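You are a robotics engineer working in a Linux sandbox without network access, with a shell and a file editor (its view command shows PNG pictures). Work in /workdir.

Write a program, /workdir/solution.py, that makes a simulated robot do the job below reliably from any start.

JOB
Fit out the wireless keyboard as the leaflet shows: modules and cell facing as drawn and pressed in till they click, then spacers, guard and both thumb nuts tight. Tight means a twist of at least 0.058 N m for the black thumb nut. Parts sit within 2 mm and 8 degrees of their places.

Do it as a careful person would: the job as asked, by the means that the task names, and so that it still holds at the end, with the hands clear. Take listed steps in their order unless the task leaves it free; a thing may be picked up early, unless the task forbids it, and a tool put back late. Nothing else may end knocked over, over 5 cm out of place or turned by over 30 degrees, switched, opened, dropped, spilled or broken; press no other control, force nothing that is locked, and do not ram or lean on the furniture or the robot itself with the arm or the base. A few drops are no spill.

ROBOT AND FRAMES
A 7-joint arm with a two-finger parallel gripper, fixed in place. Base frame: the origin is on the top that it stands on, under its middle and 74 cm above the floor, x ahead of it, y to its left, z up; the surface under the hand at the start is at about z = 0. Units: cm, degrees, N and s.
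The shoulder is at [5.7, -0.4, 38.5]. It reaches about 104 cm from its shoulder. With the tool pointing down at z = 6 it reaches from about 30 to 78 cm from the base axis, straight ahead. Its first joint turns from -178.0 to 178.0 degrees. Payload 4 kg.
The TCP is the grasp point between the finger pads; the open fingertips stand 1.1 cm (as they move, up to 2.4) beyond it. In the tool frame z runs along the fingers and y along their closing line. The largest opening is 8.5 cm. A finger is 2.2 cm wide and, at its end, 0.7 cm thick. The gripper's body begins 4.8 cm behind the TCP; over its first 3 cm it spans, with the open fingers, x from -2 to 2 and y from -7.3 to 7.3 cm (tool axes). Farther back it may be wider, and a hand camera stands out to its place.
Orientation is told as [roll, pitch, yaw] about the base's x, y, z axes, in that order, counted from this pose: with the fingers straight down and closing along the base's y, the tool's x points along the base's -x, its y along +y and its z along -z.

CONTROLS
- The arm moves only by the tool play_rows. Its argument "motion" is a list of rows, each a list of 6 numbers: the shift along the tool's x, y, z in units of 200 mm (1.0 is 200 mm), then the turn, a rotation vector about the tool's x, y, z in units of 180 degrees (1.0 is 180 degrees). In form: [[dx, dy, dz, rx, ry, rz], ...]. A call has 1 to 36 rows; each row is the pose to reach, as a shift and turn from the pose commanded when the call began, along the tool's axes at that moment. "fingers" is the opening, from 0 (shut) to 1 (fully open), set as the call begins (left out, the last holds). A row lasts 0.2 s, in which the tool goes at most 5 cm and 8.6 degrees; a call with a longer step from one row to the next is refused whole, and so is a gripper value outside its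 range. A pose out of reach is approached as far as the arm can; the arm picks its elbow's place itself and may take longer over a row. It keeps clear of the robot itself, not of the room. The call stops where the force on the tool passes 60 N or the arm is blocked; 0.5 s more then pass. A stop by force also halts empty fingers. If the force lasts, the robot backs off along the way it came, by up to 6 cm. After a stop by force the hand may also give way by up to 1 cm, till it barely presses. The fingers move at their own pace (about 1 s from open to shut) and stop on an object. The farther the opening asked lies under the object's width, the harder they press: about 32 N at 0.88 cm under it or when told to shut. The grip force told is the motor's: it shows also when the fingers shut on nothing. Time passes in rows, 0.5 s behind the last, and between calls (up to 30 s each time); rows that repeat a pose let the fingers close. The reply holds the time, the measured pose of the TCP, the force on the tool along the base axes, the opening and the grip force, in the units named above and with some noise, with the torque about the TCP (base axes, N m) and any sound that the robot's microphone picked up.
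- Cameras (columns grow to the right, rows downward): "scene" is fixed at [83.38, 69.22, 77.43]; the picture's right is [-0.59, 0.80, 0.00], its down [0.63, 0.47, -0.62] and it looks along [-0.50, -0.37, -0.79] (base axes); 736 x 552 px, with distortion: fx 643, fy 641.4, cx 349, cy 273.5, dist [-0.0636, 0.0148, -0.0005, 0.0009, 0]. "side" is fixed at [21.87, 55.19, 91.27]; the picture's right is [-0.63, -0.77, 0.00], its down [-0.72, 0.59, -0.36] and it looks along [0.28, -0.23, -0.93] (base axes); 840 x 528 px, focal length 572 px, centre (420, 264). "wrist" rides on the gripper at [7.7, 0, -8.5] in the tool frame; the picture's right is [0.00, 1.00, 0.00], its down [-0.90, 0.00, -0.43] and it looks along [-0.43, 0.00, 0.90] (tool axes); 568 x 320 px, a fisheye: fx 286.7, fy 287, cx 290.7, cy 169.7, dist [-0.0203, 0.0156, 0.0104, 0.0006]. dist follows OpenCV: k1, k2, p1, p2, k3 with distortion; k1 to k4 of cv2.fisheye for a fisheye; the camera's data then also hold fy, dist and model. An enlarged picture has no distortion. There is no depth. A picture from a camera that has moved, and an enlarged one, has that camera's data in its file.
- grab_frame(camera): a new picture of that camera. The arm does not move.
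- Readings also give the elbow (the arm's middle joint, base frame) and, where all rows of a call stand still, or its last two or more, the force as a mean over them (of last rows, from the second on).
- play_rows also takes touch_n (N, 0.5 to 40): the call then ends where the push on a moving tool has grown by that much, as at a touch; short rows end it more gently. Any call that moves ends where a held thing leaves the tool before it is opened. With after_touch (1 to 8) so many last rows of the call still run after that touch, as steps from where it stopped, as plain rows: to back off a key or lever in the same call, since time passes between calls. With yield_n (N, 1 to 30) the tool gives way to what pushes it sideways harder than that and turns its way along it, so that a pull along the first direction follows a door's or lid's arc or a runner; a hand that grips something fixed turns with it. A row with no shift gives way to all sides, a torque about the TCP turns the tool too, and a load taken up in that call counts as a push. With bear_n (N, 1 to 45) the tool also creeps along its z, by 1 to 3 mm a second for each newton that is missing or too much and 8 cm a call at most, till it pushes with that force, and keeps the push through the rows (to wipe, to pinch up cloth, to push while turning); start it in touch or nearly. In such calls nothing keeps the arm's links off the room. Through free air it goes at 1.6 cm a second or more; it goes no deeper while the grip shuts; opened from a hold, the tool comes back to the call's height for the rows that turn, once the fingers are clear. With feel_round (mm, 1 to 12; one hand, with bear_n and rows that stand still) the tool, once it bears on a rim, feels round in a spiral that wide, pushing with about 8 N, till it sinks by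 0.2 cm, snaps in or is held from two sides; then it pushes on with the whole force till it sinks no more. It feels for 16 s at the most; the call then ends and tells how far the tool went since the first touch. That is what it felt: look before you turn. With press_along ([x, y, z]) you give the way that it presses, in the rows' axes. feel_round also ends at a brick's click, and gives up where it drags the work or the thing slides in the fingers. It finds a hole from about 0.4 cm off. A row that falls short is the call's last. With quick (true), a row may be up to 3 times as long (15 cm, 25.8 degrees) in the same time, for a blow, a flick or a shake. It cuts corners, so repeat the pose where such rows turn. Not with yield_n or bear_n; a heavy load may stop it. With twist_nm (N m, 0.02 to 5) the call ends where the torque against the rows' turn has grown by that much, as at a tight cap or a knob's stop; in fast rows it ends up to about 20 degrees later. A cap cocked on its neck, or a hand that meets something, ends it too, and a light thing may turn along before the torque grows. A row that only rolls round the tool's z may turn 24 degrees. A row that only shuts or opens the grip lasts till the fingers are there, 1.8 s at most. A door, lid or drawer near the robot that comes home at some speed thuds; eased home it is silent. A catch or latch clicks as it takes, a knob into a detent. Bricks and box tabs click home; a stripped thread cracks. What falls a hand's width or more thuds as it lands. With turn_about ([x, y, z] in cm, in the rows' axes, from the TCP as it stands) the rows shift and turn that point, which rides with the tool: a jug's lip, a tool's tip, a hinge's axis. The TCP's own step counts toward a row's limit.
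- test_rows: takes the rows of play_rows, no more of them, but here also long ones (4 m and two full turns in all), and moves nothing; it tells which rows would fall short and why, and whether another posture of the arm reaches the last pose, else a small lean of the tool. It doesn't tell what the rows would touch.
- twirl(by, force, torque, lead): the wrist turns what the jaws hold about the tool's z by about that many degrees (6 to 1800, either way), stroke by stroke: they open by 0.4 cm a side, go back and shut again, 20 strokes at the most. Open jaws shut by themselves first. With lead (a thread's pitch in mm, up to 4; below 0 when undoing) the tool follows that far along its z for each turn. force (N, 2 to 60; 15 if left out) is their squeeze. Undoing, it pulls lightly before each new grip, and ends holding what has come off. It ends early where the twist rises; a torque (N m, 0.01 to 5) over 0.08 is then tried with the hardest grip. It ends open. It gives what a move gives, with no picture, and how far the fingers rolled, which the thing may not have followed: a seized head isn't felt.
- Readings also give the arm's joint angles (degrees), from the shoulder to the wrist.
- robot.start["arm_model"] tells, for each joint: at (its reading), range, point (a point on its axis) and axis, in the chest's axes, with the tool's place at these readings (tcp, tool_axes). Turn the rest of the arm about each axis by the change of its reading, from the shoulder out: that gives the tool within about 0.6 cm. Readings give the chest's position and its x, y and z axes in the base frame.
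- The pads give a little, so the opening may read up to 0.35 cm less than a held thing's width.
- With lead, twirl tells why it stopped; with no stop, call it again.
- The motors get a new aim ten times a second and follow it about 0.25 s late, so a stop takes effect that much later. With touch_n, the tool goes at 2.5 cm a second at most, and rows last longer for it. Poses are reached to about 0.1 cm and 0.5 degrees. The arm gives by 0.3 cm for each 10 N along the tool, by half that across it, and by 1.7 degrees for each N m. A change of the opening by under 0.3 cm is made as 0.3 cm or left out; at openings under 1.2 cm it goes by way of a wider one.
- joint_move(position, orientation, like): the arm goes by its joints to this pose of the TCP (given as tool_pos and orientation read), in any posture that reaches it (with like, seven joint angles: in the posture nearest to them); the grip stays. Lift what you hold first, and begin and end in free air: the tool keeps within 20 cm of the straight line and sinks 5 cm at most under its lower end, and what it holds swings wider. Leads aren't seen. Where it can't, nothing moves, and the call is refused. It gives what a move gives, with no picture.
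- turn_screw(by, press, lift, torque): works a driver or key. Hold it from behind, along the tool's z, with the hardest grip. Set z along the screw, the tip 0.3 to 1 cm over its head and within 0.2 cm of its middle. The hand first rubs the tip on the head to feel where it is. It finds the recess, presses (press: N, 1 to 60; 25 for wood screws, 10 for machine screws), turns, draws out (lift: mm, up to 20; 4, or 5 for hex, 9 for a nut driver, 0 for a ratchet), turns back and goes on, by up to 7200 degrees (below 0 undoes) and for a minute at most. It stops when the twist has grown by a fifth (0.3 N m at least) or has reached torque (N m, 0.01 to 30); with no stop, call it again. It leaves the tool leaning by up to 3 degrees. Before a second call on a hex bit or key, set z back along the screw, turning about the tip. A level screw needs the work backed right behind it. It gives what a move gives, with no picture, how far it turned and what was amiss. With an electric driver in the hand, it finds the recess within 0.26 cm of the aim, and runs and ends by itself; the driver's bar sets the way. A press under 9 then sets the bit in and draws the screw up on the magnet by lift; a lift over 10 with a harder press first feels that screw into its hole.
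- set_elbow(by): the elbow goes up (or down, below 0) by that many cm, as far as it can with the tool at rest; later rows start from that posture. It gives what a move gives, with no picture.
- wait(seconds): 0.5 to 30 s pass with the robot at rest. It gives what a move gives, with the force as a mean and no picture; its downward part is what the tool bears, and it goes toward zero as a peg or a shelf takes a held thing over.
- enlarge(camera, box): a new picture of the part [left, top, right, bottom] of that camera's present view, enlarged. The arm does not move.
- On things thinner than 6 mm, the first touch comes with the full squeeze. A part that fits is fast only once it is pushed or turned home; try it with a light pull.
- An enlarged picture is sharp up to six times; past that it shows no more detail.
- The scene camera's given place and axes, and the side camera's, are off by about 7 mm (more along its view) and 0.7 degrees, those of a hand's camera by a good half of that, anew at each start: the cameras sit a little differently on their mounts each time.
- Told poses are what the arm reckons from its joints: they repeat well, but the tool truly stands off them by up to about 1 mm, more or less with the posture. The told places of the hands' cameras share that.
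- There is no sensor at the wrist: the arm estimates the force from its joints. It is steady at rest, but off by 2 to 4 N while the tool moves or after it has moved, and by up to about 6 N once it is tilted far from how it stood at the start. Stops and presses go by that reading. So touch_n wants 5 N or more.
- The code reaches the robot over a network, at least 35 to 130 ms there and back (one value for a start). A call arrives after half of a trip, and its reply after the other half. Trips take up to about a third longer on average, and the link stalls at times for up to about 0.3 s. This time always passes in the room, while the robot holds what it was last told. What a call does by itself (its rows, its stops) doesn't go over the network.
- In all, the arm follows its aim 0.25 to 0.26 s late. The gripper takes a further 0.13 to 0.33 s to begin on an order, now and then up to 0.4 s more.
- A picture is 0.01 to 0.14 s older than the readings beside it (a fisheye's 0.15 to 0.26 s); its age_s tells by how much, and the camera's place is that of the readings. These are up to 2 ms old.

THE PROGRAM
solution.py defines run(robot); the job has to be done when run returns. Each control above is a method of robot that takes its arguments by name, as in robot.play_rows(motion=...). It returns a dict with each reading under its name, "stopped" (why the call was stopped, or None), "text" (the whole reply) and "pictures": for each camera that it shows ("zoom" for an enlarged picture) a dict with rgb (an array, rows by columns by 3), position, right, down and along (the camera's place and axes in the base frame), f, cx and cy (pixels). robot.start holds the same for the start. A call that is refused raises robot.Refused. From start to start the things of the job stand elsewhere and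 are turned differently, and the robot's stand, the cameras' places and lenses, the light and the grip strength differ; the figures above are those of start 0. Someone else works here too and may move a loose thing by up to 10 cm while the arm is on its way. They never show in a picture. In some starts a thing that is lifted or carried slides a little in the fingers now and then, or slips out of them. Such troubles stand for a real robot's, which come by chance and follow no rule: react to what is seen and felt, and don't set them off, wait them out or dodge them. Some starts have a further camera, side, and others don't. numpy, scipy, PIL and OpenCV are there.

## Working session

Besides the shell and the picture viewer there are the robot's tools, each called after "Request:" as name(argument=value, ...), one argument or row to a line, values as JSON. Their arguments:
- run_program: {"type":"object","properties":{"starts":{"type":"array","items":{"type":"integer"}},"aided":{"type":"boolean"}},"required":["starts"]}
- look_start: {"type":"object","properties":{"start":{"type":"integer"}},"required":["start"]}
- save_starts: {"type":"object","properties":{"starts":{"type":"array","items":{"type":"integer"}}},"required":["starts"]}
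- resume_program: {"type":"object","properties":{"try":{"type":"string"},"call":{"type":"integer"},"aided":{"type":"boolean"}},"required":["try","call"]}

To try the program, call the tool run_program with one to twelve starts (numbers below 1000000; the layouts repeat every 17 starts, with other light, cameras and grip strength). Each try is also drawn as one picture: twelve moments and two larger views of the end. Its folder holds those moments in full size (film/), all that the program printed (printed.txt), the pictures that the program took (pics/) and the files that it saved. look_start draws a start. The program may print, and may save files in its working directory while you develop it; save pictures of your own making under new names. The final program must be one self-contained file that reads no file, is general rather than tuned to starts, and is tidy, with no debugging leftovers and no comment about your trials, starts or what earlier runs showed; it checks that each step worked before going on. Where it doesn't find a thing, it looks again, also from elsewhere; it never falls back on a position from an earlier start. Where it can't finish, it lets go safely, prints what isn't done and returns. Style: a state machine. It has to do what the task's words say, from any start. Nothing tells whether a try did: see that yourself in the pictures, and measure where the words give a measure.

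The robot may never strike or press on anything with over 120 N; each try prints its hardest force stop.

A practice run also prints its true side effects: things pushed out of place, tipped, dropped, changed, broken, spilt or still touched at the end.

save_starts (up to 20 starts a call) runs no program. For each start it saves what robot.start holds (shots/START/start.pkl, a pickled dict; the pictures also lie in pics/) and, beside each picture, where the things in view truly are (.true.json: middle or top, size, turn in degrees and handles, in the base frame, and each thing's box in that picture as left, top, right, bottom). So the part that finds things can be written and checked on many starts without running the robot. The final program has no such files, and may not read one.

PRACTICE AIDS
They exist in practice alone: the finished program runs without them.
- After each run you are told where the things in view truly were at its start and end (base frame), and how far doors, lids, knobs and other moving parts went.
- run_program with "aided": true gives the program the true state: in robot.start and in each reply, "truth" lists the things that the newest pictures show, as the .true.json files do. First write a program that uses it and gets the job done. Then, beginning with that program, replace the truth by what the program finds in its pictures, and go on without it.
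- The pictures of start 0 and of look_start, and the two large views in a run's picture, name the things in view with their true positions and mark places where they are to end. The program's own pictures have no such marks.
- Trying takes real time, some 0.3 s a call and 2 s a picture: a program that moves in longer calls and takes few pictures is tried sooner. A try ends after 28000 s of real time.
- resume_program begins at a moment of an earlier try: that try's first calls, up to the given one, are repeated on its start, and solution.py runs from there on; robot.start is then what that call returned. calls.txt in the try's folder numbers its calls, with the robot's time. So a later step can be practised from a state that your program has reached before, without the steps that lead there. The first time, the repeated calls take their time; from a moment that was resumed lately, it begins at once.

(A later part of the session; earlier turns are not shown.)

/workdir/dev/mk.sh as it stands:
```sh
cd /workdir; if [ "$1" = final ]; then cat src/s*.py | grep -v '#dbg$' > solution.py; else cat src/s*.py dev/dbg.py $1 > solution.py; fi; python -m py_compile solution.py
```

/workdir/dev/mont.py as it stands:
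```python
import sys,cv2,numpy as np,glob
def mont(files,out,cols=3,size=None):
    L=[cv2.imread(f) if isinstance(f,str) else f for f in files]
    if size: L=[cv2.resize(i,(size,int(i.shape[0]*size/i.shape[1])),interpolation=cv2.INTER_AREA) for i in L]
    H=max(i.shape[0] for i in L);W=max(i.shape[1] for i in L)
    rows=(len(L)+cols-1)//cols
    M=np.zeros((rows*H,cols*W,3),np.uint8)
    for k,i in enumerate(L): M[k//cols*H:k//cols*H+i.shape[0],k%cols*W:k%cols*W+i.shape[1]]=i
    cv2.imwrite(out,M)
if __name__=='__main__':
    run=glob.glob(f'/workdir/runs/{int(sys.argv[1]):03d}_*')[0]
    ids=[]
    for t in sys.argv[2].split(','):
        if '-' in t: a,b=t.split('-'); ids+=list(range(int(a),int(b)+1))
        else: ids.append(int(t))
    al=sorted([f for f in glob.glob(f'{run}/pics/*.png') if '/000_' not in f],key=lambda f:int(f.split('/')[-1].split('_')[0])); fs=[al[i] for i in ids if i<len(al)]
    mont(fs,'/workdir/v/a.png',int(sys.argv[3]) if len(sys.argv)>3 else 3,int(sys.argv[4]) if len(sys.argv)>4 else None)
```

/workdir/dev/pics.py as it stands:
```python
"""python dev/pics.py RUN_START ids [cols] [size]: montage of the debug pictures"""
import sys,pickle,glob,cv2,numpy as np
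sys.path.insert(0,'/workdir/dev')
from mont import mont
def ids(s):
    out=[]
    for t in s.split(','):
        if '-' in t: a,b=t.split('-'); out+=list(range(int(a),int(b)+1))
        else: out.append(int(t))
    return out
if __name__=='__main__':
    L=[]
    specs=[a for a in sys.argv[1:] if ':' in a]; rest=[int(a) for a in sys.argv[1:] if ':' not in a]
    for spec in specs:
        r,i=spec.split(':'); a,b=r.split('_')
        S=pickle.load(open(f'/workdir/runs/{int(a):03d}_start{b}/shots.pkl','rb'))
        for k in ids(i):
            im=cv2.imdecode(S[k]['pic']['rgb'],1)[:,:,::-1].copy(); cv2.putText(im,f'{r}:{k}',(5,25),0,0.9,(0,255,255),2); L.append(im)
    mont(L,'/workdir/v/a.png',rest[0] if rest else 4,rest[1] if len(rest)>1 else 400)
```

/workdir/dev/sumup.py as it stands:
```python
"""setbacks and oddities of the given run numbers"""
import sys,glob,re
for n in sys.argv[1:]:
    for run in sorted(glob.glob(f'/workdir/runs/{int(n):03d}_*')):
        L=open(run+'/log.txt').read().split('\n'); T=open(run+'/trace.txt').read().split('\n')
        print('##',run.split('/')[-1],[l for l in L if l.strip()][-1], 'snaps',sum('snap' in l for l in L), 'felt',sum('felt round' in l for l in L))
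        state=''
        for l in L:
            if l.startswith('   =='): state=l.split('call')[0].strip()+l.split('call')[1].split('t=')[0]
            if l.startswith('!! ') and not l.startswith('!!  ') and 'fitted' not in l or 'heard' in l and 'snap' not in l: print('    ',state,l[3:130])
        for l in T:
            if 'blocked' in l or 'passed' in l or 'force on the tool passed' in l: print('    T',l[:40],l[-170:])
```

Request:
run_program(
  starts=[199,206,210,211,212,213,214,215,216,217,218,219],
)

```text
start 199: the simulator could not run this start; take another

start 206: the simulator could not run this start; take another

start 210: the program ran to its end; ended at 1116 s after 419 calls; force stops 0; side effects: none; picture: runs/060_start210/film.png
truly, at the start (base frame, cm): clear guard plate middle [29.7, 40.0, 1.9], turned 90.0 degrees; brass spacer middle [37.4, 58.0, 2.0], turned -144.0 degrees; brass spacer middle [26.0, 64.3, 1.0], turned -140.0 degrees; blue controller module middle [47.6, 18.2, 1.6], turned 38.0 degrees; red radio module middle [34.7, 25.1, 1.6], turned 151.0 degrees; purple display module middle [26.9, 22.1, 1.6], turned 53.0 degrees; green cell middle [42.2, 22.5, 1.7], turned 90.0 degrees; black thumb nut middle [34.2, 53.1, 1.7], turned -143.0 degrees; black thumb nut middle [30.2, 59.7, 1.7], turned 63.0 degrees; leaflet middle [11.5, 42.4, 13.3], turned 86.0 degrees
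truly, at the end (base frame, cm): clear guard plate middle [38.8, 40.0, 4.3], turned 90.0 degrees; brass spacer middle [38.8, 30.6, 3.2], turned -150.0 degrees; brass spacer middle [38.8, 49.4, 3.2], turned -149.0 degrees; blue controller module middle [38.7, 38.4, 3.0], turned 90.0 degrees; red radio module middle [38.8, 42.3, 2.9], turned 90.0 degrees; purple display module middle [38.8, 46.0, 2.9], turned 90.0 degrees; green cell middle [38.8, 34.2, 3.1], turned 90.0 degrees; black thumb nut middle [38.8, 49.4, 5.1], turned 175.0 degrees; black thumb nut middle [38.8, 30.6, 5.1], turned -130.0 degrees; wireless keyboard middle [42.4, 40.0, 3.0], turned 90.0 degrees; green kit board middle [38.2, 40.0, 1.0], turned 90.0 degrees; leaflet middle [11.5, 42.4, 13.3], turned 86.0 degrees
The keyboard is fitted out.

start 211: the program ran to its end; ended at 1553 s after 663 calls; force stops 0; side effects: none; picture: runs/060_start211/film.png
truly, at the start (base frame, cm): clear guard plate middle [24.7, 45.0, 1.9], turned 90.0 degrees; brass spacer middle [43.0, 61.8, 2.0], turned -100.0 degrees; brass spacer middle [45.6, 70.0, 1.0], turned -52.0 degrees; blue controller module middle [19.2, 29.9, 0.5], turned 170.0 degrees; red radio module middle [43.2, 25.3, 1.6], turned 80.0 degrees; purple display module middle [26.9, 31.1, 1.6], turned -166.0 degrees; green cell middle [42.0, 29.8, 1.7], turned -86.0 degrees; black thumb nut middle [20.2, 67.9, 0.8], turned -90.0 degrees; black thumb nut middle [23.2, 62.1, 1.7], turned -14.0 degrees; wireless keyboard middle [37.4, 45.0, 3.0], turned 90.0 degrees; green kit board middle [33.2, 45.0, 1.0], turned 90.0 degrees; leaflet middle [7.3, 48.2, 13.3], turned 92.0 degrees
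truly, at the end (base frame, cm): clear guard plate middle [33.8, 45.0, 4.3], turned 90.0 degrees; brass spacer middle [33.8, 54.4, 3.2], turned -90.0 degrees; brass spacer middle [33.9, 35.5, 3.2], turned -32.0 degrees; blue controller module middle [33.8, 43.4, 3.0], turned 90.0 degrees; red radio module middle [33.8, 47.3, 2.9], turned 90.0 degrees; purple display module middle [33.8, 51.0, 2.9], turned 90.0 degrees; green cell middle [33.8, 39.2, 3.1], turned 90.0 degrees; black thumb nut middle [33.8, 54.4, 5.1], turned -17.0 degrees; black thumb nut middle [33.9, 35.6, 5.1], turned -49.0 degrees; wireless keyboard middle [37.4, 45.0, 3.0], turned 90.0 degrees; green kit board middle [33.2, 45.0, 1.0], turned 90.0 degrees; leaflet middle [7.3, 48.2, 13.3], turned 92.0 degrees
bring: stopped in row 13: the held thing left the tool; the commanded pose is now the measured one
lay_down: stopped in row 24: the held thing left the tool; the commanded pose is now the measured one
The keyboard is fitted out.

start 212: the program ran to its end; ended at 1118 s after 470 calls; force stops 0; side effects: none; picture: runs/060_start212/film.png
truly, at the start (base frame, cm): clear guard plate middle [49.3, 14.4, 1.9], turned 45.0 degrees; brass spacer middle [75.7, 14.8, 2.0], turned -135.0 degrees; brass spacer middle [64.1, 27.8, 2.0], turned -148.0 degrees; blue controller module middle [45.6, -11.6, 1.6], turned 62.0 degrees; red radio module middle [37.3, 6.1, 1.6], turned 57.0 degrees; purple display module middle [32.7, -11.1, 0.6], turned -136.0 degrees; green cell middle [44.8, -1.8, 1.7], turned -56.0 degrees; black thumb nut middle [78.7, 17.5, 1.7], turned -159.0 degrees; black thumb nut middle [69.2, 20.0, 1.7], turned -40.0 degrees; leaflet middle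 [36.5, 27.6, 13.3], turned 43.0 degrees; green kit board middle [55.3, 8.4, 1.0], turned 45.0 degrees; wireless keyboard middle [58.3, 5.4, 3.0], turned 45.0 degrees
truly, at the end (base frame, cm): clear guard plate middle [55.8, 8.0, 4.3], turned 45.0 degrees; brass spacer middle [62.4, 14.6, 3.2], turned -135.0 degrees; brass spacer middle [49.1, 1.3, 3.2], turned -135.0 degrees; blue controller module middle [54.6, 6.8, 3.0], turned 45.0 degrees; red radio module middle [57.4, 9.6, 2.9], turned 45.0 degrees; purple display module middle [60.0, 12.2, 2.9], turned 45.0 degrees; green cell middle [51.6, 3.9, 3.1], turned 45.0 degrees; black thumb nut middle [49.1, 1.3, 5.1], turned 171.0 degrees; black thumb nut middle [62.4, 14.6, 5.1], turned -79.0 degrees; wireless keyboard middle [58.3, 5.4, 3.0], turned 45.0 degrees; green kit board middle [55.3, 8.4, 1.0], turned 45.0 degrees; leaflet middle [36.5, 27.6, 13.3], turned 43.0 degrees
lay_down: stopped in row 7: the held thing left the tool; the commanded pose is now the measured one
The keyboard is fitted out.

start 213: the program ran to its end; ended at 1245 s after 514 calls; force stops 0; side effects: none; picture: runs/060_start213/film.png
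truly, at the start (base frame, cm): clear guard plate middle [45.0, 24.7, 1.9], turned 180.0 degrees; brass spacer middle [21.2, 28.2, 2.0], turned 138.0 degrees; brass spacer middle [32.4, 34.0, 2.0], turned -135.0 degrees; blue controller module middle [63.7, 22.0, 1.6], turned 62.0 degrees; red radio module middle [68.7, 30.3, 1.7], turned -44.0 degrees; purple display module middle [68.6, 47.4, 0.6], turned 89.0 degrees; green cell middle [60.8, 36.3, 1.7], turned 123.0 degrees; black thumb nut middle [24.0, 22.5, 1.7], turned 122.0 degrees; black thumb nut middle [29.0, 38.0, 1.7], turned 105.0 degrees; wireless keyboard middle [45.0, 37.4, 3.0], turned 180.0 degrees; green kit board middle [45.0, 33.2, 1.0], turned 180.0 degrees
truly, at the end (base frame, cm): clear guard plate middle [45.0, 33.8, 4.3], turned -180.0 degrees; brass spacer middle [35.6, 33.8, 3.2], turned 120.0 degrees; brass spacer middle [54.4, 33.8, 3.2], turned -107.0 degrees; blue controller module middle [46.6, 33.7, 3.0], turned 180.0 degrees; red radio module middle [42.7, 33.8, 2.9], turned -180.0 degrees; purple display module middle [39.0, 33.8, 2.9], turned -180.0 degrees; green cell middle [50.8, 33.8, 3.1], turned -180.0 degrees; black thumb nut middle [54.4, 33.8, 5.1], turned 93.0 degrees; black thumb nut middle [35.6, 33.8, 5.1], turned 74.0 degrees; wireless keyboard middle [45.0, 37.4, 3.0], turned -180.0 degrees; green kit board middle [45.0, 33.2, 1.0], turned 180.0 degrees; leaflet middle [52.8, 6.6, 13.3], turned -180.0 degrees
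pick: the blue module is not where it was
pick: the red module is not where it was
The keyboard is fitted out.

start 214: the program ran to its end; ended at 1427 s after 607 calls; force stops 0; side effects: none; picture: runs/060_start214/film.png
truly, at the start (base frame, cm): clear guard plate middle [49.3, 14.4, 1.9], turned 45.0 degrees; brass spacer middle [58.1, 24.1, 2.0], turned 107.0 degrees; brass spacer middle [65.0, 26.8, 2.0], turned 55.0 degrees; blue controller module middle [48.7, -19.0, 0.5], turned -85.0 degrees; red radio module middle [42.6, -8.2, 1.6], turned -145.0 degrees; purple display module middle [29.0, 2.4, 0.6], turned -34.0 degrees; green cell middle [51.1, -7.8, 1.7], turned 162.0 degrees; black thumb nut middle [62.0, 20.4, 1.7], turned -168.0 degrees; black thumb nut middle [71.9, 22.6, 1.7], turned 27.0 degrees
truly, at the end (base frame, cm): clear guard plate middle [55.7, 7.9, 4.3], turned 45.0 degrees; brass spacer middle [62.4, 14.6, 3.2], turned 105.0 degrees; brass spacer middle [49.1, 1.2, 3.2], turned 45.0 degrees; blue controller module middle [54.6, 6.8, 3.0], turned 45.0 degrees; red radio module middle [57.3, 9.5, 2.9], turned 45.0 degrees; purple display module middle [60.0, 12.1, 2.9], turned 45.0 degrees; green cell middle [51.6, 3.8, 3.1], turned 45.0 degrees; black thumb nut middle [62.3, 14.6, 5.1], turned 159.0 degrees; black thumb nut middle [49.1, 1.3, 5.1], turned 19.0 degrees; wireless keyboard middle [58.3, 5.4, 3.0], turned 45.0 degrees; green kit board middle [55.3, 8.4, 1.0], turned 45.0 degrees; leaflet middle [34.8, 25.2, 13.3], turned 48.0 degrees
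bring: stopped in row 9: the held thing left the tool; the commanded pose is now the measured one
The keyboard is fitted out.

start 215: the program ran to its end; ended at 1185 s after 487 calls; force stops 0; side effects: none; picture: runs/060_start215/film.png
truly, at the start (base frame, cm): clear guard plate middle [45.7, 17.9, 1.9], turned 45.0 degrees; brass spacer middle [54.7, 29.7, 2.0], turned -49.0 degrees; brass spacer middle [57.8, 33.2, 2.0], turned -144.0 degrees; blue controller module middle [31.2, -4.6, 1.6], turned 11.0 degrees; red radio module middle [30.4, 5.4, 1.6], turned 77.0 degrees; purple display module middle [51.0, -8.0, 0.6], turned -87.0 degrees; green cell middle [39.5, 1.4, 1.7], turned 79.0 degrees; black thumb nut middle [59.0, 26.7, 1.7], turned 167.0 degrees; black thumb nut middle [60.2, 21.6, 1.7], turned -2.0 degrees; leaflet middle [37.8, 36.0, 13.3], turned 44.0 degrees; wireless keyboard middle [54.7, 8.9, 3.0], turned 45.0 degrees; green kit board middle [51.8, 11.9, 1.0], turned 45.0 degrees
truly, at the end (base frame, cm): clear guard plate middle [52.2, 11.5, 4.3], turned 45.0 degrees; brass spacer middle [58.9, 18.1, 3.2], turned -75.0 degrees; brass spacer middle [45.6, 4.8, 3.2], turned -135.0 degrees; blue controller module middle [51.1, 10.4, 3.0], turned 45.0 degrees; red radio module middle [53.9, 13.1, 2.9], turned 45.0 degrees; purple display module middle [56.5, 15.7, 2.9], turned 45.0 degrees; green cell middle [48.1, 7.4, 3.1], turned 45.0 degrees; black thumb nut middle [45.6, 4.9, 5.1], turned 129.0 degrees; black thumb nut middle [58.9, 18.1, 5.1], turned -43.0 degrees; wireless keyboard middle [54.8, 8.9, 3.0], turned 45.0 degrees; green kit board middle [51.8, 11.9, 1.0], turned 45.0 degrees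; leaflet middle [37.8, 36.0, 13.3], turned 44.0 degrees
The keyboard is fitted out.

start 216: the program ran to its end; ended at 1267 s after 507 calls; force stops 0; side effects: none; picture: runs/060_start216/film.png
truly, at the start (base frame, cm): clear guard plate middle [49.3, 14.4, 1.9], turned 45.0 degrees; brass spacer middle [67.4, 14.5, 2.0], turned 134.0 degrees; brass spacer middle [58.1, 25.2, 2.0], turned 61.0 degrees; blue controller module middle [37.4, 4.2, 1.6], turned -153.0 degrees; red radio module middle [31.7, -11.5, 0.9], turned -141.0 degrees; purple display module middle [45.8, -13.2, 1.6], turned -75.0 degrees; green cell middle [48.9, -4.9, 1.7], turned 28.0 degrees; black thumb nut middle [64.8, 17.0, 1.7], turned 175.0 degrees; black thumb nut middle [81.3, 13.8, 0.7], turned 90.0 degrees; wireless keyboard middle [58.3, 5.4, 3.0], turned 45.0 degrees; green kit board middle [55.3, 8.4, 1.0], turned 45.0 degrees; leaflet middle [35.4, 23.3, 13.3], turned 40.0 degrees
truly, at the end (base frame, cm): clear guard plate middle [55.7, 8.0, 4.3], turned 45.0 degrees; brass spacer middle [62.4, 14.6, 3.2], turned 105.0 degrees; brass spacer middle [49.1, 1.3, 3.2], turned 45.0 degrees; blue controller module middle [54.6, 6.9, 3.0], turned 45.0 degrees; red radio module middle [57.3, 9.6, 2.9], turned 45.0 degrees; purple display module middle [60.0, 12.2, 2.9], turned 45.0 degrees; green cell middle [51.6, 3.9, 3.1], turned 45.0 degrees; black thumb nut middle [49.1, 1.3, 5.1], turned 128.0 degrees; black thumb nut middle [62.4, 14.6, 5.1], turned 9.0 degrees; wireless keyboard middle [58.3, 5.4, 3.0], turned 45.0 degrees; green kit board middle [55.3, 8.4, 1.0], turned 45.0 degrees; leaflet middle [35.4, 23.3, 13.3], turned 40.0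 degrees
The keyboard is fitted out.

start 217: the program ran to its end; ended at 1229 s after 525 calls; force stops 0; side effects: none; picture: runs/060_start217/film.png
truly, at the start (base frame, cm): clear guard plate middle [38.7, 10.8, 1.9], turned 45.0 degrees; brass spacer middle [58.6, 10.1, 2.0], turned 62.0 degrees; brass spacer middle [62.4, 20.7, 2.0], turned 56.0 degrees; blue controller module middle [26.3, 2.1, 1.6], turned -167.0 degrees; red radio module middle [32.6, -10.8, 1.6], turned 75.0 degrees; purple display module middle [35.4, -18.4, 1.6], turned 73.0 degrees; green cell middle [39.0, -11.2, 1.7], turned -13.0 degrees; black thumb nut middle [56.9, 26.8, 1.7], turned -74.0 degrees; black thumb nut middle [55.2, 13.2, 1.7], turned -22.0 degrees; wireless keyboard middle [47.7, 1.8, 3.0], turned 45.0 degrees; green kit board middle [44.7, 4.8, 1.0], turned 45.0 degrees; leaflet middle [28.2, 25.7, 13.3], turned 46.0 degrees
truly, at the end (base frame, cm): clear guard plate middle [45.1, 4.4, 4.3], turned 45.0 degrees; brass spacer middle [51.8, 11.1, 3.2], turned 104.0 degrees; brass spacer middle [38.5, -2.2, 3.2], turned 45.0 degrees; blue controller module middle [43.9, 3.3, 2.9], turned 45.0 degrees; red radio module middle [46.7, 6.0, 2.9], turned 45.0 degrees; purple display module middle [49.3, 8.7, 2.9], turned 45.0 degrees; green cell middle [41.0, 0.3, 3.1], turned 45.0 degrees; black thumb nut middle [38.5, -2.2, 5.1], turned -111.0 degrees; black thumb nut middle [51.7, 11.1, 5.1], turned -62.0 degrees; wireless keyboard middle [47.6, 1.9, 3.0], turned 45.0 degrees; green kit board middle [44.7, 4.8, 1.0], turned 45.0 degrees; leaflet middle [28.2, 25.7, 13.3], turned 46.0 degrees
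pick: the red module is not where it was
line_up: the left thumb nut has slid in the fingers
The keyboard is fitted out.

start 218: the program ran to its end; ended at 1195 s after 611 calls; force stops 0; side effects: none; picture: runs/060_start218/film.png
truly, at the start (base frame, cm): clear guard plate middle [45.0, 24.7, 1.9], turned 180.0 degrees; brass spacer middle [25.4, 43.3, 2.0], turned -25.0 degrees; brass spacer middle [24.1, 25.0, 2.0], turned -142.0 degrees; blue controller module middle [58.7, 24.9, 1.6], turned -118.0 degrees; red radio module middle [67.8, 44.2, 1.6], turned -46.0 degrees; purple display module middle [65.5, 27.1, 1.6], turned 32.0 degrees; green cell middle [59.2, 40.8, 1.7], turned 109.0 degrees; black thumb nut middle [22.4, 19.0, 0.8], turned -77.0 degrees; black thumb nut middle [29.3, 38.2, 1.7], turned 167.0 degrees; wireless keyboard middle [45.0, 37.4, 3.0], turned 180.0 degrees; green kit board middle [45.0, 33.2, 1.0], turned 180.0 degrees
truly, at the end (base frame, cm): clear guard plate middle [45.6, 29.2, 2.6], turned 180.0 degrees; brass spacer middle [35.6, 33.8, 3.2], turned 0.0 degrees; brass spacer middle [54.4, 33.8, 3.2], turned -180.0 degrees; blue controller module middle [46.6, 33.7, 3.0], turned 180.0 degrees; red radio module middle [42.7, 33.7, 2.9], turned -180.0 degrees; purple display module middle [39.0, 33.7, 2.9], turned 180.0 degrees; green cell middle [50.8, 33.7, 3.1], turned 180.0 degrees; black thumb nut middle [22.4, 19.0, 0.8], turned -77.0 degrees; black thumb nut middle [29.3, 38.2, 1.7], turned 167.0 degrees; wireless keyboard middle [45.0, 37.3, 3.0], turned -180.0 degrees; green kit board middle [45.0, 33.2, 1.0], turned 180.0 degrees; leaflet middle [53.5, 6.8, 13.3], turned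 173.0 degrees
bring: stopped in row 6: the held thing left the tool; the commanded pose is now the measured one
pick: the fingers did not close on the guard as planned
pick: the fingers did not close on the guard as planned
pick: the fingers did not close on the guard as planned
pick: the fingers did not close on the guard as planned
pick: the fingers did not close on the guard as planned
pick: the fingers did not close on the guard as planned
pick: the fingers did not close on the guard as planned
pick: the fingers did not close on the guard as planned
pick: the fingers did not close on the guard as planned
pick: the fingers did not close on the guard as planned
Not done: guard, left thumb nut, right thumb nut

start 219: the program ran to its end; ended at 1187 s after 481 calls; force stops 0; side effects: none; picture: runs/060_start219/film.png
truly, at the start (base frame, cm): clear guard plate middle [29.7, 45.0, 1.9], turned 90.0 degrees; brass spacer middle [30.6, 65.5, 2.0], turned -84.0 degrees; brass spacer middle [24.3, 60.5, 0.5], turned 90.0 degrees; blue controller module middle [28.4, 31.3, 1.6], turned 110.0 degrees; red radio module middle [38.6, 24.8, 1.6], turned -117.0 degrees; purple display module middle [33.3, 14.8, 0.7], turned -4.0 degrees; green cell middle [42.8, 30.7, 1.7], turned -178.0 degrees; black thumb nut middle [37.5, 64.5, 1.7], turned -155.0 degrees; black thumb nut middle [41.1, 65.8, 1.7], turned 76.0 degrees; leaflet middle [12.0, 35.2, 13.3], turned 83.0 degrees; green kit board middle [38.2, 45.0, 1.0], turned 90.0 degrees; wireless keyboard middle [42.4, 45.0, 3.0], turned 90.0 degrees
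truly, at the end (base frame, cm): clear guard plate middle [38.8, 45.0, 4.3], turned 90.0 degrees; brass spacer middle [38.7, 54.4, 3.2], turned -105.0 degrees; brass spacer middle [38.8, 35.6, 3.2], turned 89.0 degrees; blue controller module middle [38.7, 43.4, 3.0], turned 90.0 degrees; red radio module middle [38.8, 47.3, 2.9], turned 90.0 degrees; purple display module middle [38.8, 51.0, 2.9], turned 90.0 degrees; green cell middle [38.8, 39.2, 3.1], turned 90.0 degrees; black thumb nut middle [38.8, 54.4, 5.1], turned 156.0 degrees; black thumb nut middle [38.8, 35.6, 5.1], turned 49.0 degrees; wireless keyboard middle [42.4, 45.0, 3.0], turned 90.0 degrees; green kit board middle [38.2, 45.0, 1.0], turned 90.0 degrees; leaflet middle [12.0, 35.2, 13.3], turned 83.0 degrees
The keyboard is fitted out.
```

```bash
cd /workdir; python dev/sumup.py 60; grep -l FAULT runs/060*/log.txt
```

```text
## 060_start210 !! The keyboard is fitted out. snaps 4 felt 1
## 060_start211 !! The keyboard is fitted out. snaps 4 felt 1
     == [14] 198 bring blue module  bring: stopped in row 13: the held thing left the tool; the commanded pose is now the measured one
     == [85] 565 lay_down right thumb nut  lay_down: stopped in row 24: the held thing left the tool; the commanded pose is now the measured one
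## 060_start212 !! The keyboard is fitted out. snaps 4 felt 0
     == [21] 200 lay_down purple module  lay_down: stopped in row 7: the held thing left the tool; the commanded pose is now the measured one
## 060_start213 !! The keyboard is fitted out. snaps 4 felt 1
     == [4] 100 pick blue module  pick: the blue module is not where it was
     == [15] 152 pick red module  pick: the red module is not where it was
## 060_start214 !! The keyboard is fitted out. snaps 4 felt 2
     == [33] 318 bring purple module  bring: stopped in row 9: the held thing left the tool; the commanded pose is now the measured one
## 060_start215 !! The keyboard is fitted out. snaps 4 felt 0
## 060_start216 !! The keyboard is fitted out. snaps 4 felt 0
## 060_start217 !! The keyboard is fitted out. snaps 4 felt 0
     == [15] 168 pick red module  pick: the red module is not where it was
     == [68] 443 line_up left thumb nut  line_up: the left thumb nut has slid in the fingers
## 060_start218 !! Not done: guard, left thumb nut, right thumb nut snaps 4 felt 2
     == [57] 393 bring guard  bring: stopped in row 6: the held thing left the tool; the commanded pose is now the measured one
     == [60] 408 pick guard  pick: the fingers did not close on the guard as planned
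     == [63] 426 pick guard  pick: the fingers did not close on the guard as planned
     == [66] 444 pick guard  pick: the fingers did not close on the guard as planned
     == [69] 464 pick guard  pick: the fingers did not close on the guard as planned
     == [72] 485 pick guard  pick: the fingers did not close on the guard as planned
     == [75] 506 pick guard  pick: the fingers did not close on the guard as planned
     == [78] 525 pick guard  pick: the fingers did not close on the guard as planned
     == [81] 549 pick guard  pick: the fingers did not close on the guard as planned
     == [84] 570 pick guard  pick: the fingers did not close on the guard as planned
     == [87] 597 pick guard  pick: the fingers did not close on the guard as planned
     == [88] 609 finish guard  Not done: guard, left thumb nut, right thumb nut
## 060_start219 !! The keyboard is fitted out. snaps 4 felt 0
```

```bash
cd /workdir && awk '/\[55\]/{p=1} p' runs/060_start218/log.txt | cut -c1-200
```

```text
   == [55] call 382 begin_step guard t=683
   == [56] call 382 pick guard t=683
   grasp width 5.4 open 6.5 lean 0 work 0.0 cost 0.02 (pic 83)
   hover support 0.83 [ 0.01 -0.01 -0.   -0.04 -0.05 -0.02]
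   shut 5.4 27.9 (pic 84)
   held support 0.83 [ 0.01  0.03 -0.   -0.   -0.14 -0.05]
   == [57] call 393 bring guard t=704
!! bring: stopped in row 6: the held thing left the tool; the commanded pose is now the measured one
   == [58] call 395 recover guard t=706
   == [59] call 399 locate guard t=713 (pic 85) (pic 86) (pic 87)
   examine guard: credit 10.30 support 0.62 tilt 149 yaw -180 [45.39 29.3   2.52] 2
   == [60] call 408 pick guard t=725
   grasp width 5.3 open 6.4 lean 16 work 1.0 cost 1.49 (pic 88)
   hover support 0.69 [-0.   -0.01 -0.03  0.01 -0.17  0.02]
   shut 4.16 3.5
!! pick: the fingers did not close on the guard as planned
   == [61] call 416 recover guard t=754
   == [62] call 417 locate guard t=758 (pic 89) (pic 90) (pic 91)
   examine guard: credit 12.68 support 0.67 tilt 34 yaw 0 [45.41 29.22  2.68] 1
   == [63] call 426 pick guard t=772
   grasp width 5.2 open 6.3 lean 17 work 1.0 cost 1.46 (pic 92)
   hover support 0.81 [ 0.01  0.01 -0.   -0.03  0.01 -0.06]
   shut 4.07 2.5
!! pick: the fingers did not close on the guard as planned
   == [64] call 434 recover guard t=796
   == [65] call 435 locate guard t=799 (pic 93) (pic 94) (pic 95)
   examine guard: credit 19.26 support 0.71 tilt 147 yaw -180 [45.4  29.25  2.66] 1
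   == [66] call 444 pick guard t=814
   grasp width 4.8 open 5.9 lean 20 work 1.0 cost 1.46 (pic 96)
   hover support 0.84 [-0.01 -0.03 -0.03  0.67 -0.05  0.11]
   shut 4.07 1.9
!! pick: the fingers did not close on the guard as planned
   == [67] call 454 recover guard t=850
   == [68] call 455 locate guard t=853 (pic 97) (pic 98) (pic 99)
   examine guard: credit 10.44 support 0.55 tilt 149 yaw -180 [45.4  29.29  2.54] 1
   == [69] call 464 pick guard t=868
   grasp width 4.8 open 5.9 lean 20 work 1.0 cost 1.55 (pic 100)
   hover support 0.64 [-0.2   0.01  0.    0.29  0.12 -0.07]
   shut 4.03 1.0
!! pick: the fingers did not close on the guard as planned
   == [70] call 475 recover guard t=890
   == [71] call 476 locate guard t=893 (pic 101) (pic 102) (pic 103)
   examine guard: credit 11.26 support 0.59 tilt 31 yaw -180 [45.4  29.28  2.53] 1
   == [72] call 485 pick guard t=905
   grasp width 5.4 open 6.5 lean 28 work 1.0 cost 1.63 (pic 104)
   hover support 0.64 [ 0.03 -0.02 -0.01  0.4  -0.63 -0.04]
   floor felt; spare 0.15 growth 0.03 change -0.11
   shut 3.72 18.5
!! pick: the fingers did not close on the guard as planned
   == [73] call 496 recover guard t=935
   == [74] call 497 locate guard t=938 (pic 105) (pic 106) (pic 107)
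   examine guard: credit 11.82 support 0.62 tilt 34 yaw -180 [45.47 29.27  2.72] 1
   == [75] call 506 pick guard t=953
   grasp width 5.3 open 6.4 lean 21 work 1.0 cost 1.54 (pic 108)
   hover support 0.77 [ 0.04 -0.06 -0.02  0.08 -0.15 -0.18]
   shut 4.16 3.6
!! pick: the fingers did not close on the guard as planned
   == [76] call 515 recover guard t=974
   == [77] call 516 locate guard t=978 (pic 109) (pic 110) (pic 111)
   examine guard: credit 19.90 support 0.71 tilt 33 yaw -180 [45.5  29.26  2.71] 1
   == [78] call 525 pick guard t=992
   grasp width 4.8 open 5.9 lean 25 work 1.0 cost 1.57 (pic 112)
   hover support 0.84 [-0.02 -0.04 -0.02  0.69 -0.04 -0.09]
   shut 4.12 1.5
!! pick: the fingers did not close on the guard as planned
   == [79] call 538 recover guard t=1025
   == [80] call 539 locate guard t=1028 (pic 113) (pic 114) (pic 115)
   examine guard: credit 18.16 support 0.67 tilt 33 yaw 0 [45.48 29.26  2.64] 1
   == [81] call 549 pick guard t=1045
   grasp width 5.4 open 6.5 lean 31 work 1.0 cost 1.66 (pic 116)
   hover support 0.69 [ 0.02 -0.03 -0.    0.11 -0.28 -0.1 ]
   shut 3.72 3.8
!! pick: the fingers did not close on the guard as planned
   == [82] call 560 recover guard t=1077
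   == [83] call 561 locate guard t=1080 (pic 117) (pic 118) (pic 119)
   examine guard: credit 22.37 support 0.79 tilt 32 yaw -180 [45.48 29.24  2.67] 1
   == [84] call 570 pick guard t=1095
   grasp width 5.4 open 6.5 lean 37 work 1.0 cost 1.71 (pic 120)
   hover support 0.76 [ 0.03  0.01 -0.02  0.17  0.14  0.05]
   shut 3.99 9.3
!! pick: the fingers did not close on the guard as planned
   == [85] call 586 recover guard t=1130
   == [86] call 587 locate guard t=1134 (pic 121) (pic 122) (pic 123)
   examine guard: credit 20.41 support 0.72 tilt 31 yaw 0 [45.54 29.24  2.65] 1
   == [87] call 597 pick guard t=1152
   grasp width 4.8 open 5.9 lean 25 work 1.0 cost 1.72 (pic 124)
   hover support 0.68 [-0.04 -0.08 -0.02 -0.57  0.02 -0.1 ]
   shut 4.12 2.1
!! pick: the fingers did not close on the guard as planned
   == [88] call 609 finish guard t=1182
!! Not done: guard, left thumb nut, right thumb nut
```

View /workdir/runs/060_start218/film.png

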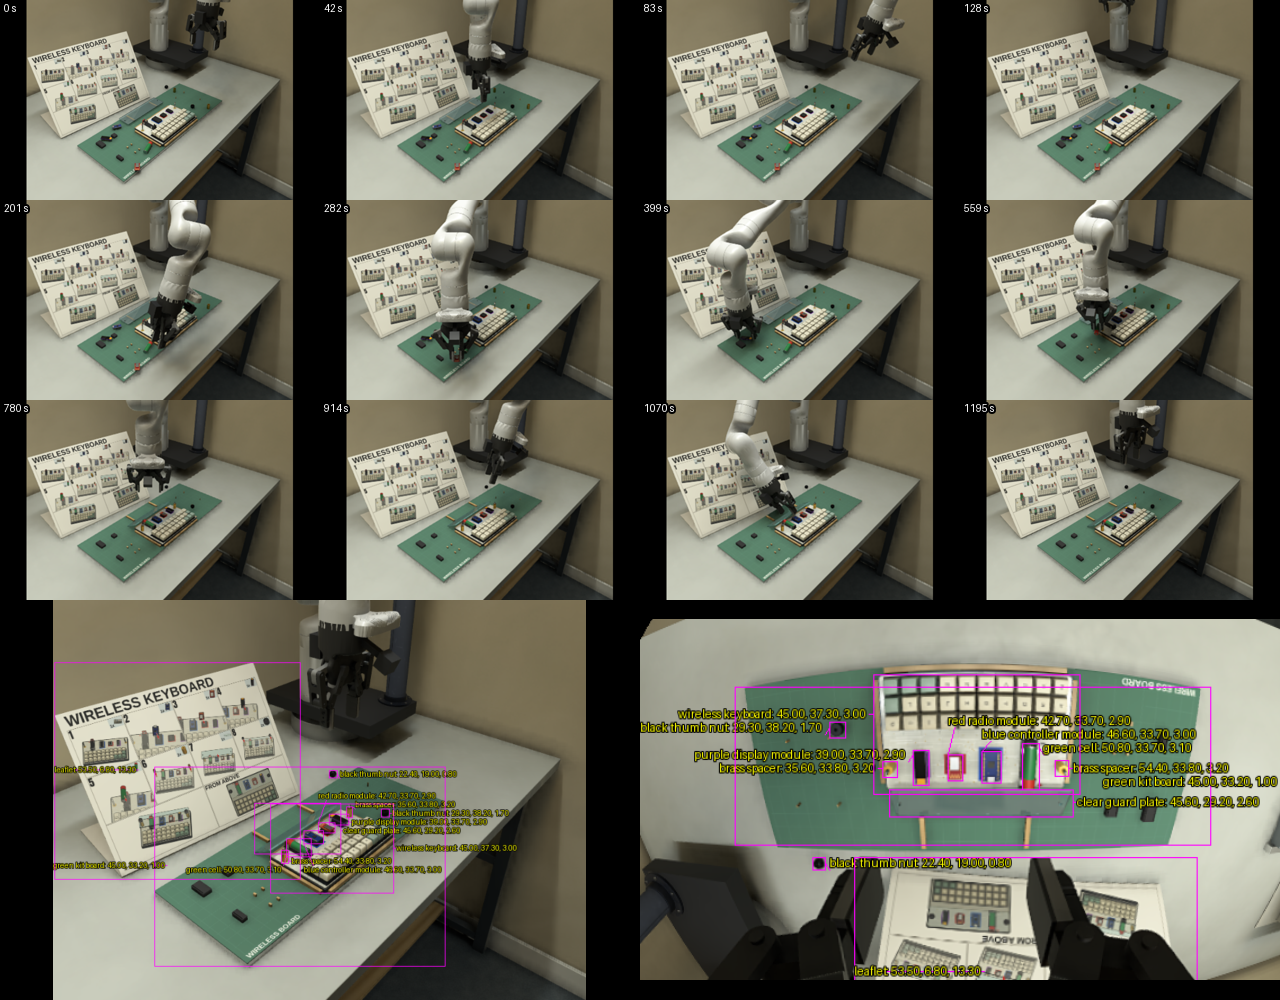

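```bash
cd /workdir && cat dev/resume.py && python dev/pics.py 60_218:85-88,96,104,116,124 4 470; grep "^39[3-9] \|^4[01][0-9] \|^44[4-9] \|^45[0-4] " runs/060_start218/trace.txt | cut -c1-250
```

```text
import sys,pickle,glob,subprocess
run=glob.glob(f'/workdir/runs/{sys.argv[1]}*')[0]; start,K=pickle.load(open(run+'/states.pkl','rb')); k=K[int(sys.argv[2])]
subprocess.run(['sh','/workdir/dev/mk.sh'])
open('/workdir/solution.py','a').write(f'RESUME = ({start!r}, {k!r}'+(f', {sys.argv[3]}' if len(sys.argv)>3 else '')+')\n')
S=pickle.loads(k); print(run.split('/')[-1],'call',S['call'],S['state'])
395 t=706.4 play_rows 6 [ 0.02 -9.1  -3.47  0.14  0.14 -0.03] {} -> [46.34, 33.82, 10.45] [0.3, 0.1, -179.8] F[0.6, 1.7, 0.2] M[-0.39, -0.01, -0.17] o=4.07 stopped in row 6: the held thing left the tool; the commanded pose is now the measured one 
396 t=707.9 wait 0  {'seconds': 1} -> [46.35, 33.82, 10.47] [0.3, 0.1, -179.8] F[0.4, 1.5, 0.1] M[-0.36, -0.04, -0.17] o=4.07  
397 t=709.7 play_rows 3 [0. 0. 0. 0. 0. 0.] {'fingers': 0.72} -> [46.35, 33.81, 10.47] [0.3, 0.1, -179.8] F[0.6, 1.5, -0.1] M[-0.35, -0.02, -0.17] o=6.15  
398 t=710.8 wait 0  {'seconds': 0.5} -> [46.35, 33.81, 10.47] [0.3, 0.1, -179.8] F[0.7, 1.6, -0.1] M[-0.35, 0.01, -0.16] o=6.15  
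399 t=712.6 play_rows 6 [ 0.01  0.02 -3.5   0.    0.    0.  ] {} -> [46.35, 33.78, 13.97] [0.3, 0.1, -179.8] F[1.0, 0.1, 0.5] M[-0.16, 0.32, -0.16] o=6.15  
400 t=714.4 joint_move 0  {} -> [50.87, 28.94, 20.05] [-0.1, -14.8, 140.0] F[0.6, 0.6, -0.1] M[-0.22, 0.13, -0.2] o=6.15  
401 t=715.4 wait 0  {'seconds': 0.5} -> [50.86, 28.96, 20.03] [-0.1, -14.7, 140.1] F[0.5, 0.5, -0.2] M[-0.18, 0.1, -0.21] o=6.15  
403 t=719.2 joint_move 0  {} -> [50.71, 38.74, 20.03] [-0.2, -15.0, -140.0] F[0.5, -0.2, 0.9] M[-0.02, 0.11, -0.03] o=6.15  
404 t=720.3 wait 0  {'seconds': 0.5} -> [50.74, 38.73, 20.05] [-0.2, -14.9, -140.1] F[0.5, -0.1, 0.7] M[-0.05, 0.11, -0.01] o=6.15  
406 t=724.1 joint_move 0  {} -> [41.05, 40.42, 20.11] [0.1, -14.9, -60.1] F[0.8, 0.3, 1.4] M[-0.05, 0.25, -0.14] o=6.15  
407 t=725.1 wait 0  {'seconds': 0.5} -> [41.07, 40.4, 20.08] [0.1, -14.9, -60.1] F[0.9, 0.6, 1.2] M[-0.07, 0.27, -0.14] o=6.15  
409 t=739.3 play_rows 3 [0. 0. 0. 0. 0. 0.] {'fingers': 0.75} -> [41.07, 40.41, 20.09] [0.1, -14.9, -60.1] F[0.6, 0.5, 1.2] M[-0.07, 0.21, -0.12] o=6.49  
410 t=744.7 joint_move 0  {} -> [44.59, 28.71, 8.19] [15.6, 0.2, -0.1] F[-1.5, 1.0, 0.4] M[-0.24, -0.03, -0.12] o=6.49  
411 t=745.8 wait 0  {'seconds': 0.5} -> [44.6, 28.71, 8.19] [15.6, 0.2, -0.1] F[-1.2, 0.9, 0.6] M[-0.23, -0.01, -0.11] o=6.49  
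413 t=749.6 play_rows 15 [-0.01 -0.9   3.23  0.    0.    0.  ] {'touch_n': 6.5} -> [44.6, 28.69, 4.89] [15.6, 0.2, -0.1] F[-0.1, -0.8, 0.6] M[0.09, -0.01, -0.16] o=6.49  
414 t=750.6 play_rows 2 [ 0.02 -0.07  0.18 -0.1  -0.23 -0.23] {} -> [44.61, 28.66, 4.68] [15.9, -0.2, 0.4] F[-0.3, -0.1, 0.9] M[-0.05, -0.15, -0.05] o=6.49  
415 t=752.4 play_rows 3 [0. 0. 0. 0. 0. 0.] {'fingers': 0.47} -> [44.62, 29.04, 4.92] [16.4, -0.3, 0.5] F[-1.8, 3.8, 3.6] M[0.16, -0.24, -0.18] o=4.16  
416 t=754.4 play_rows 3 [0. 0. 0. 0. 0. 0.] {'fingers': 0.75} -> [44.62, 29.04, 4.92] [16.5, -0.3, 0.5] F[-1.3, 0.0, 0.4] M[-0.1, -0.25, -0.15] o=6.4  
417 t=757.6 play_rows 13 [-0.02  0.99 -3.36  0.    0.    0.  ] {'touch_n': 12} -> [44.56, 28.74, 8.16] [15.8, -0.2, 0.5] F[-0.2, 1.1, -1.8] M[-0.3, -0.16, -0.31] o=6.4  
418 t=759.7 joint_move 0  {} -> [38.25, 26.62, 18.88] [0.0, -15.0, 19.8] F[0.9, 0.7, 1.2] M[-0.37, 0.34, -0.29] o=6.4  
419 t=760.8 wait 0  {'seconds': 0.5} -> [38.22, 26.61, 18.83] [-0.1, -15.0, 19.8] F[1.1, 1.5, 1.3] M[-0.5, 0.34, -0.31] o=6.4  
445 t=822.4 play_rows 3 [0. 0. 0. 0. 0. 0.] {'fingers': 0.7} -> [39.28, 39.96, 15.88] [0.3, 50.2, 120.2] F[1.6, 0.9, 4.1] M[0.2, 0.3, -0.35] o=5.92  
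446 t=838.1 joint_move 0  {} -> [44.7, 29.3, 12.97] [-0.1, 20.0, 0.0] F[0.8, 0.8, 0.7] M[0.01, 0.03, 0.01] o=5.92  
447 t=839.1 joint_move 0  {} -> [44.7, 29.24, 8.95] [-0.2, 20.1, 0.0] F[0.5, 2.2, 0.1] M[-0.42, 0.02, 0.06] o=5.92  
448 t=840.2 wait 0  {'seconds': 0.5} -> [44.7, 29.25, 8.96] [-0.1, 20.0, 0.0] F[0.4, 2.4, 0.2] M[-0.45, 0.01, 0.07] o=5.92  
450 t=841.4 play_rows 2 [-0.01 -0.07  0.03 -0.67 -0.09 -0.38] {} -> [44.75, 29.19, 8.93] [0.6, 19.9, 0.2] F[0.1, 0.8, 1.6] M[-0.01, -0.14, -0.14] o=5.92  
451 t=845.0 play_rows 15 [-1.14 -0.03  3.15  0.    0.    0.  ] {'touch_n': 6.5} -> [44.69, 29.21, 5.55] [0.6, 20.0, 0.2] F[0.3, 1.1, 1.8] M[0.04, -0.09, -0.04] o=5.92  
452 t=846.0 play_rows 2 [-0.05 -0.03  0.11 -0.04 -0.09 -0.19] {} -> [44.69, 29.2, 5.46] [0.8, 19.7, 0.6] F[0.7, 0.0, 1.1] M[0.14, 0.06, -0.02] o=5.92  
453 t=848.0 play_rows 3 [0. 0. 0. 0. 0. 0.] {'fingers': 0.47} -> [44.71, 29.38, 5.54] [1.1, 19.7, 0.7] F[0.7, 3.1, 1.5] M[0.19, -0.13, -0.05] o=4.07  
454 t=850.0 play_rows 3 [0. 0. 0. 0. 0. 0.] {'fingers': 0.7} -> [44.76, 29.18, 5.45] [1.1, 19.7, 0.7] F[-0.3, 1.1, -0.2] M[0.19, -0.07, -0.23] o=5.96  
```

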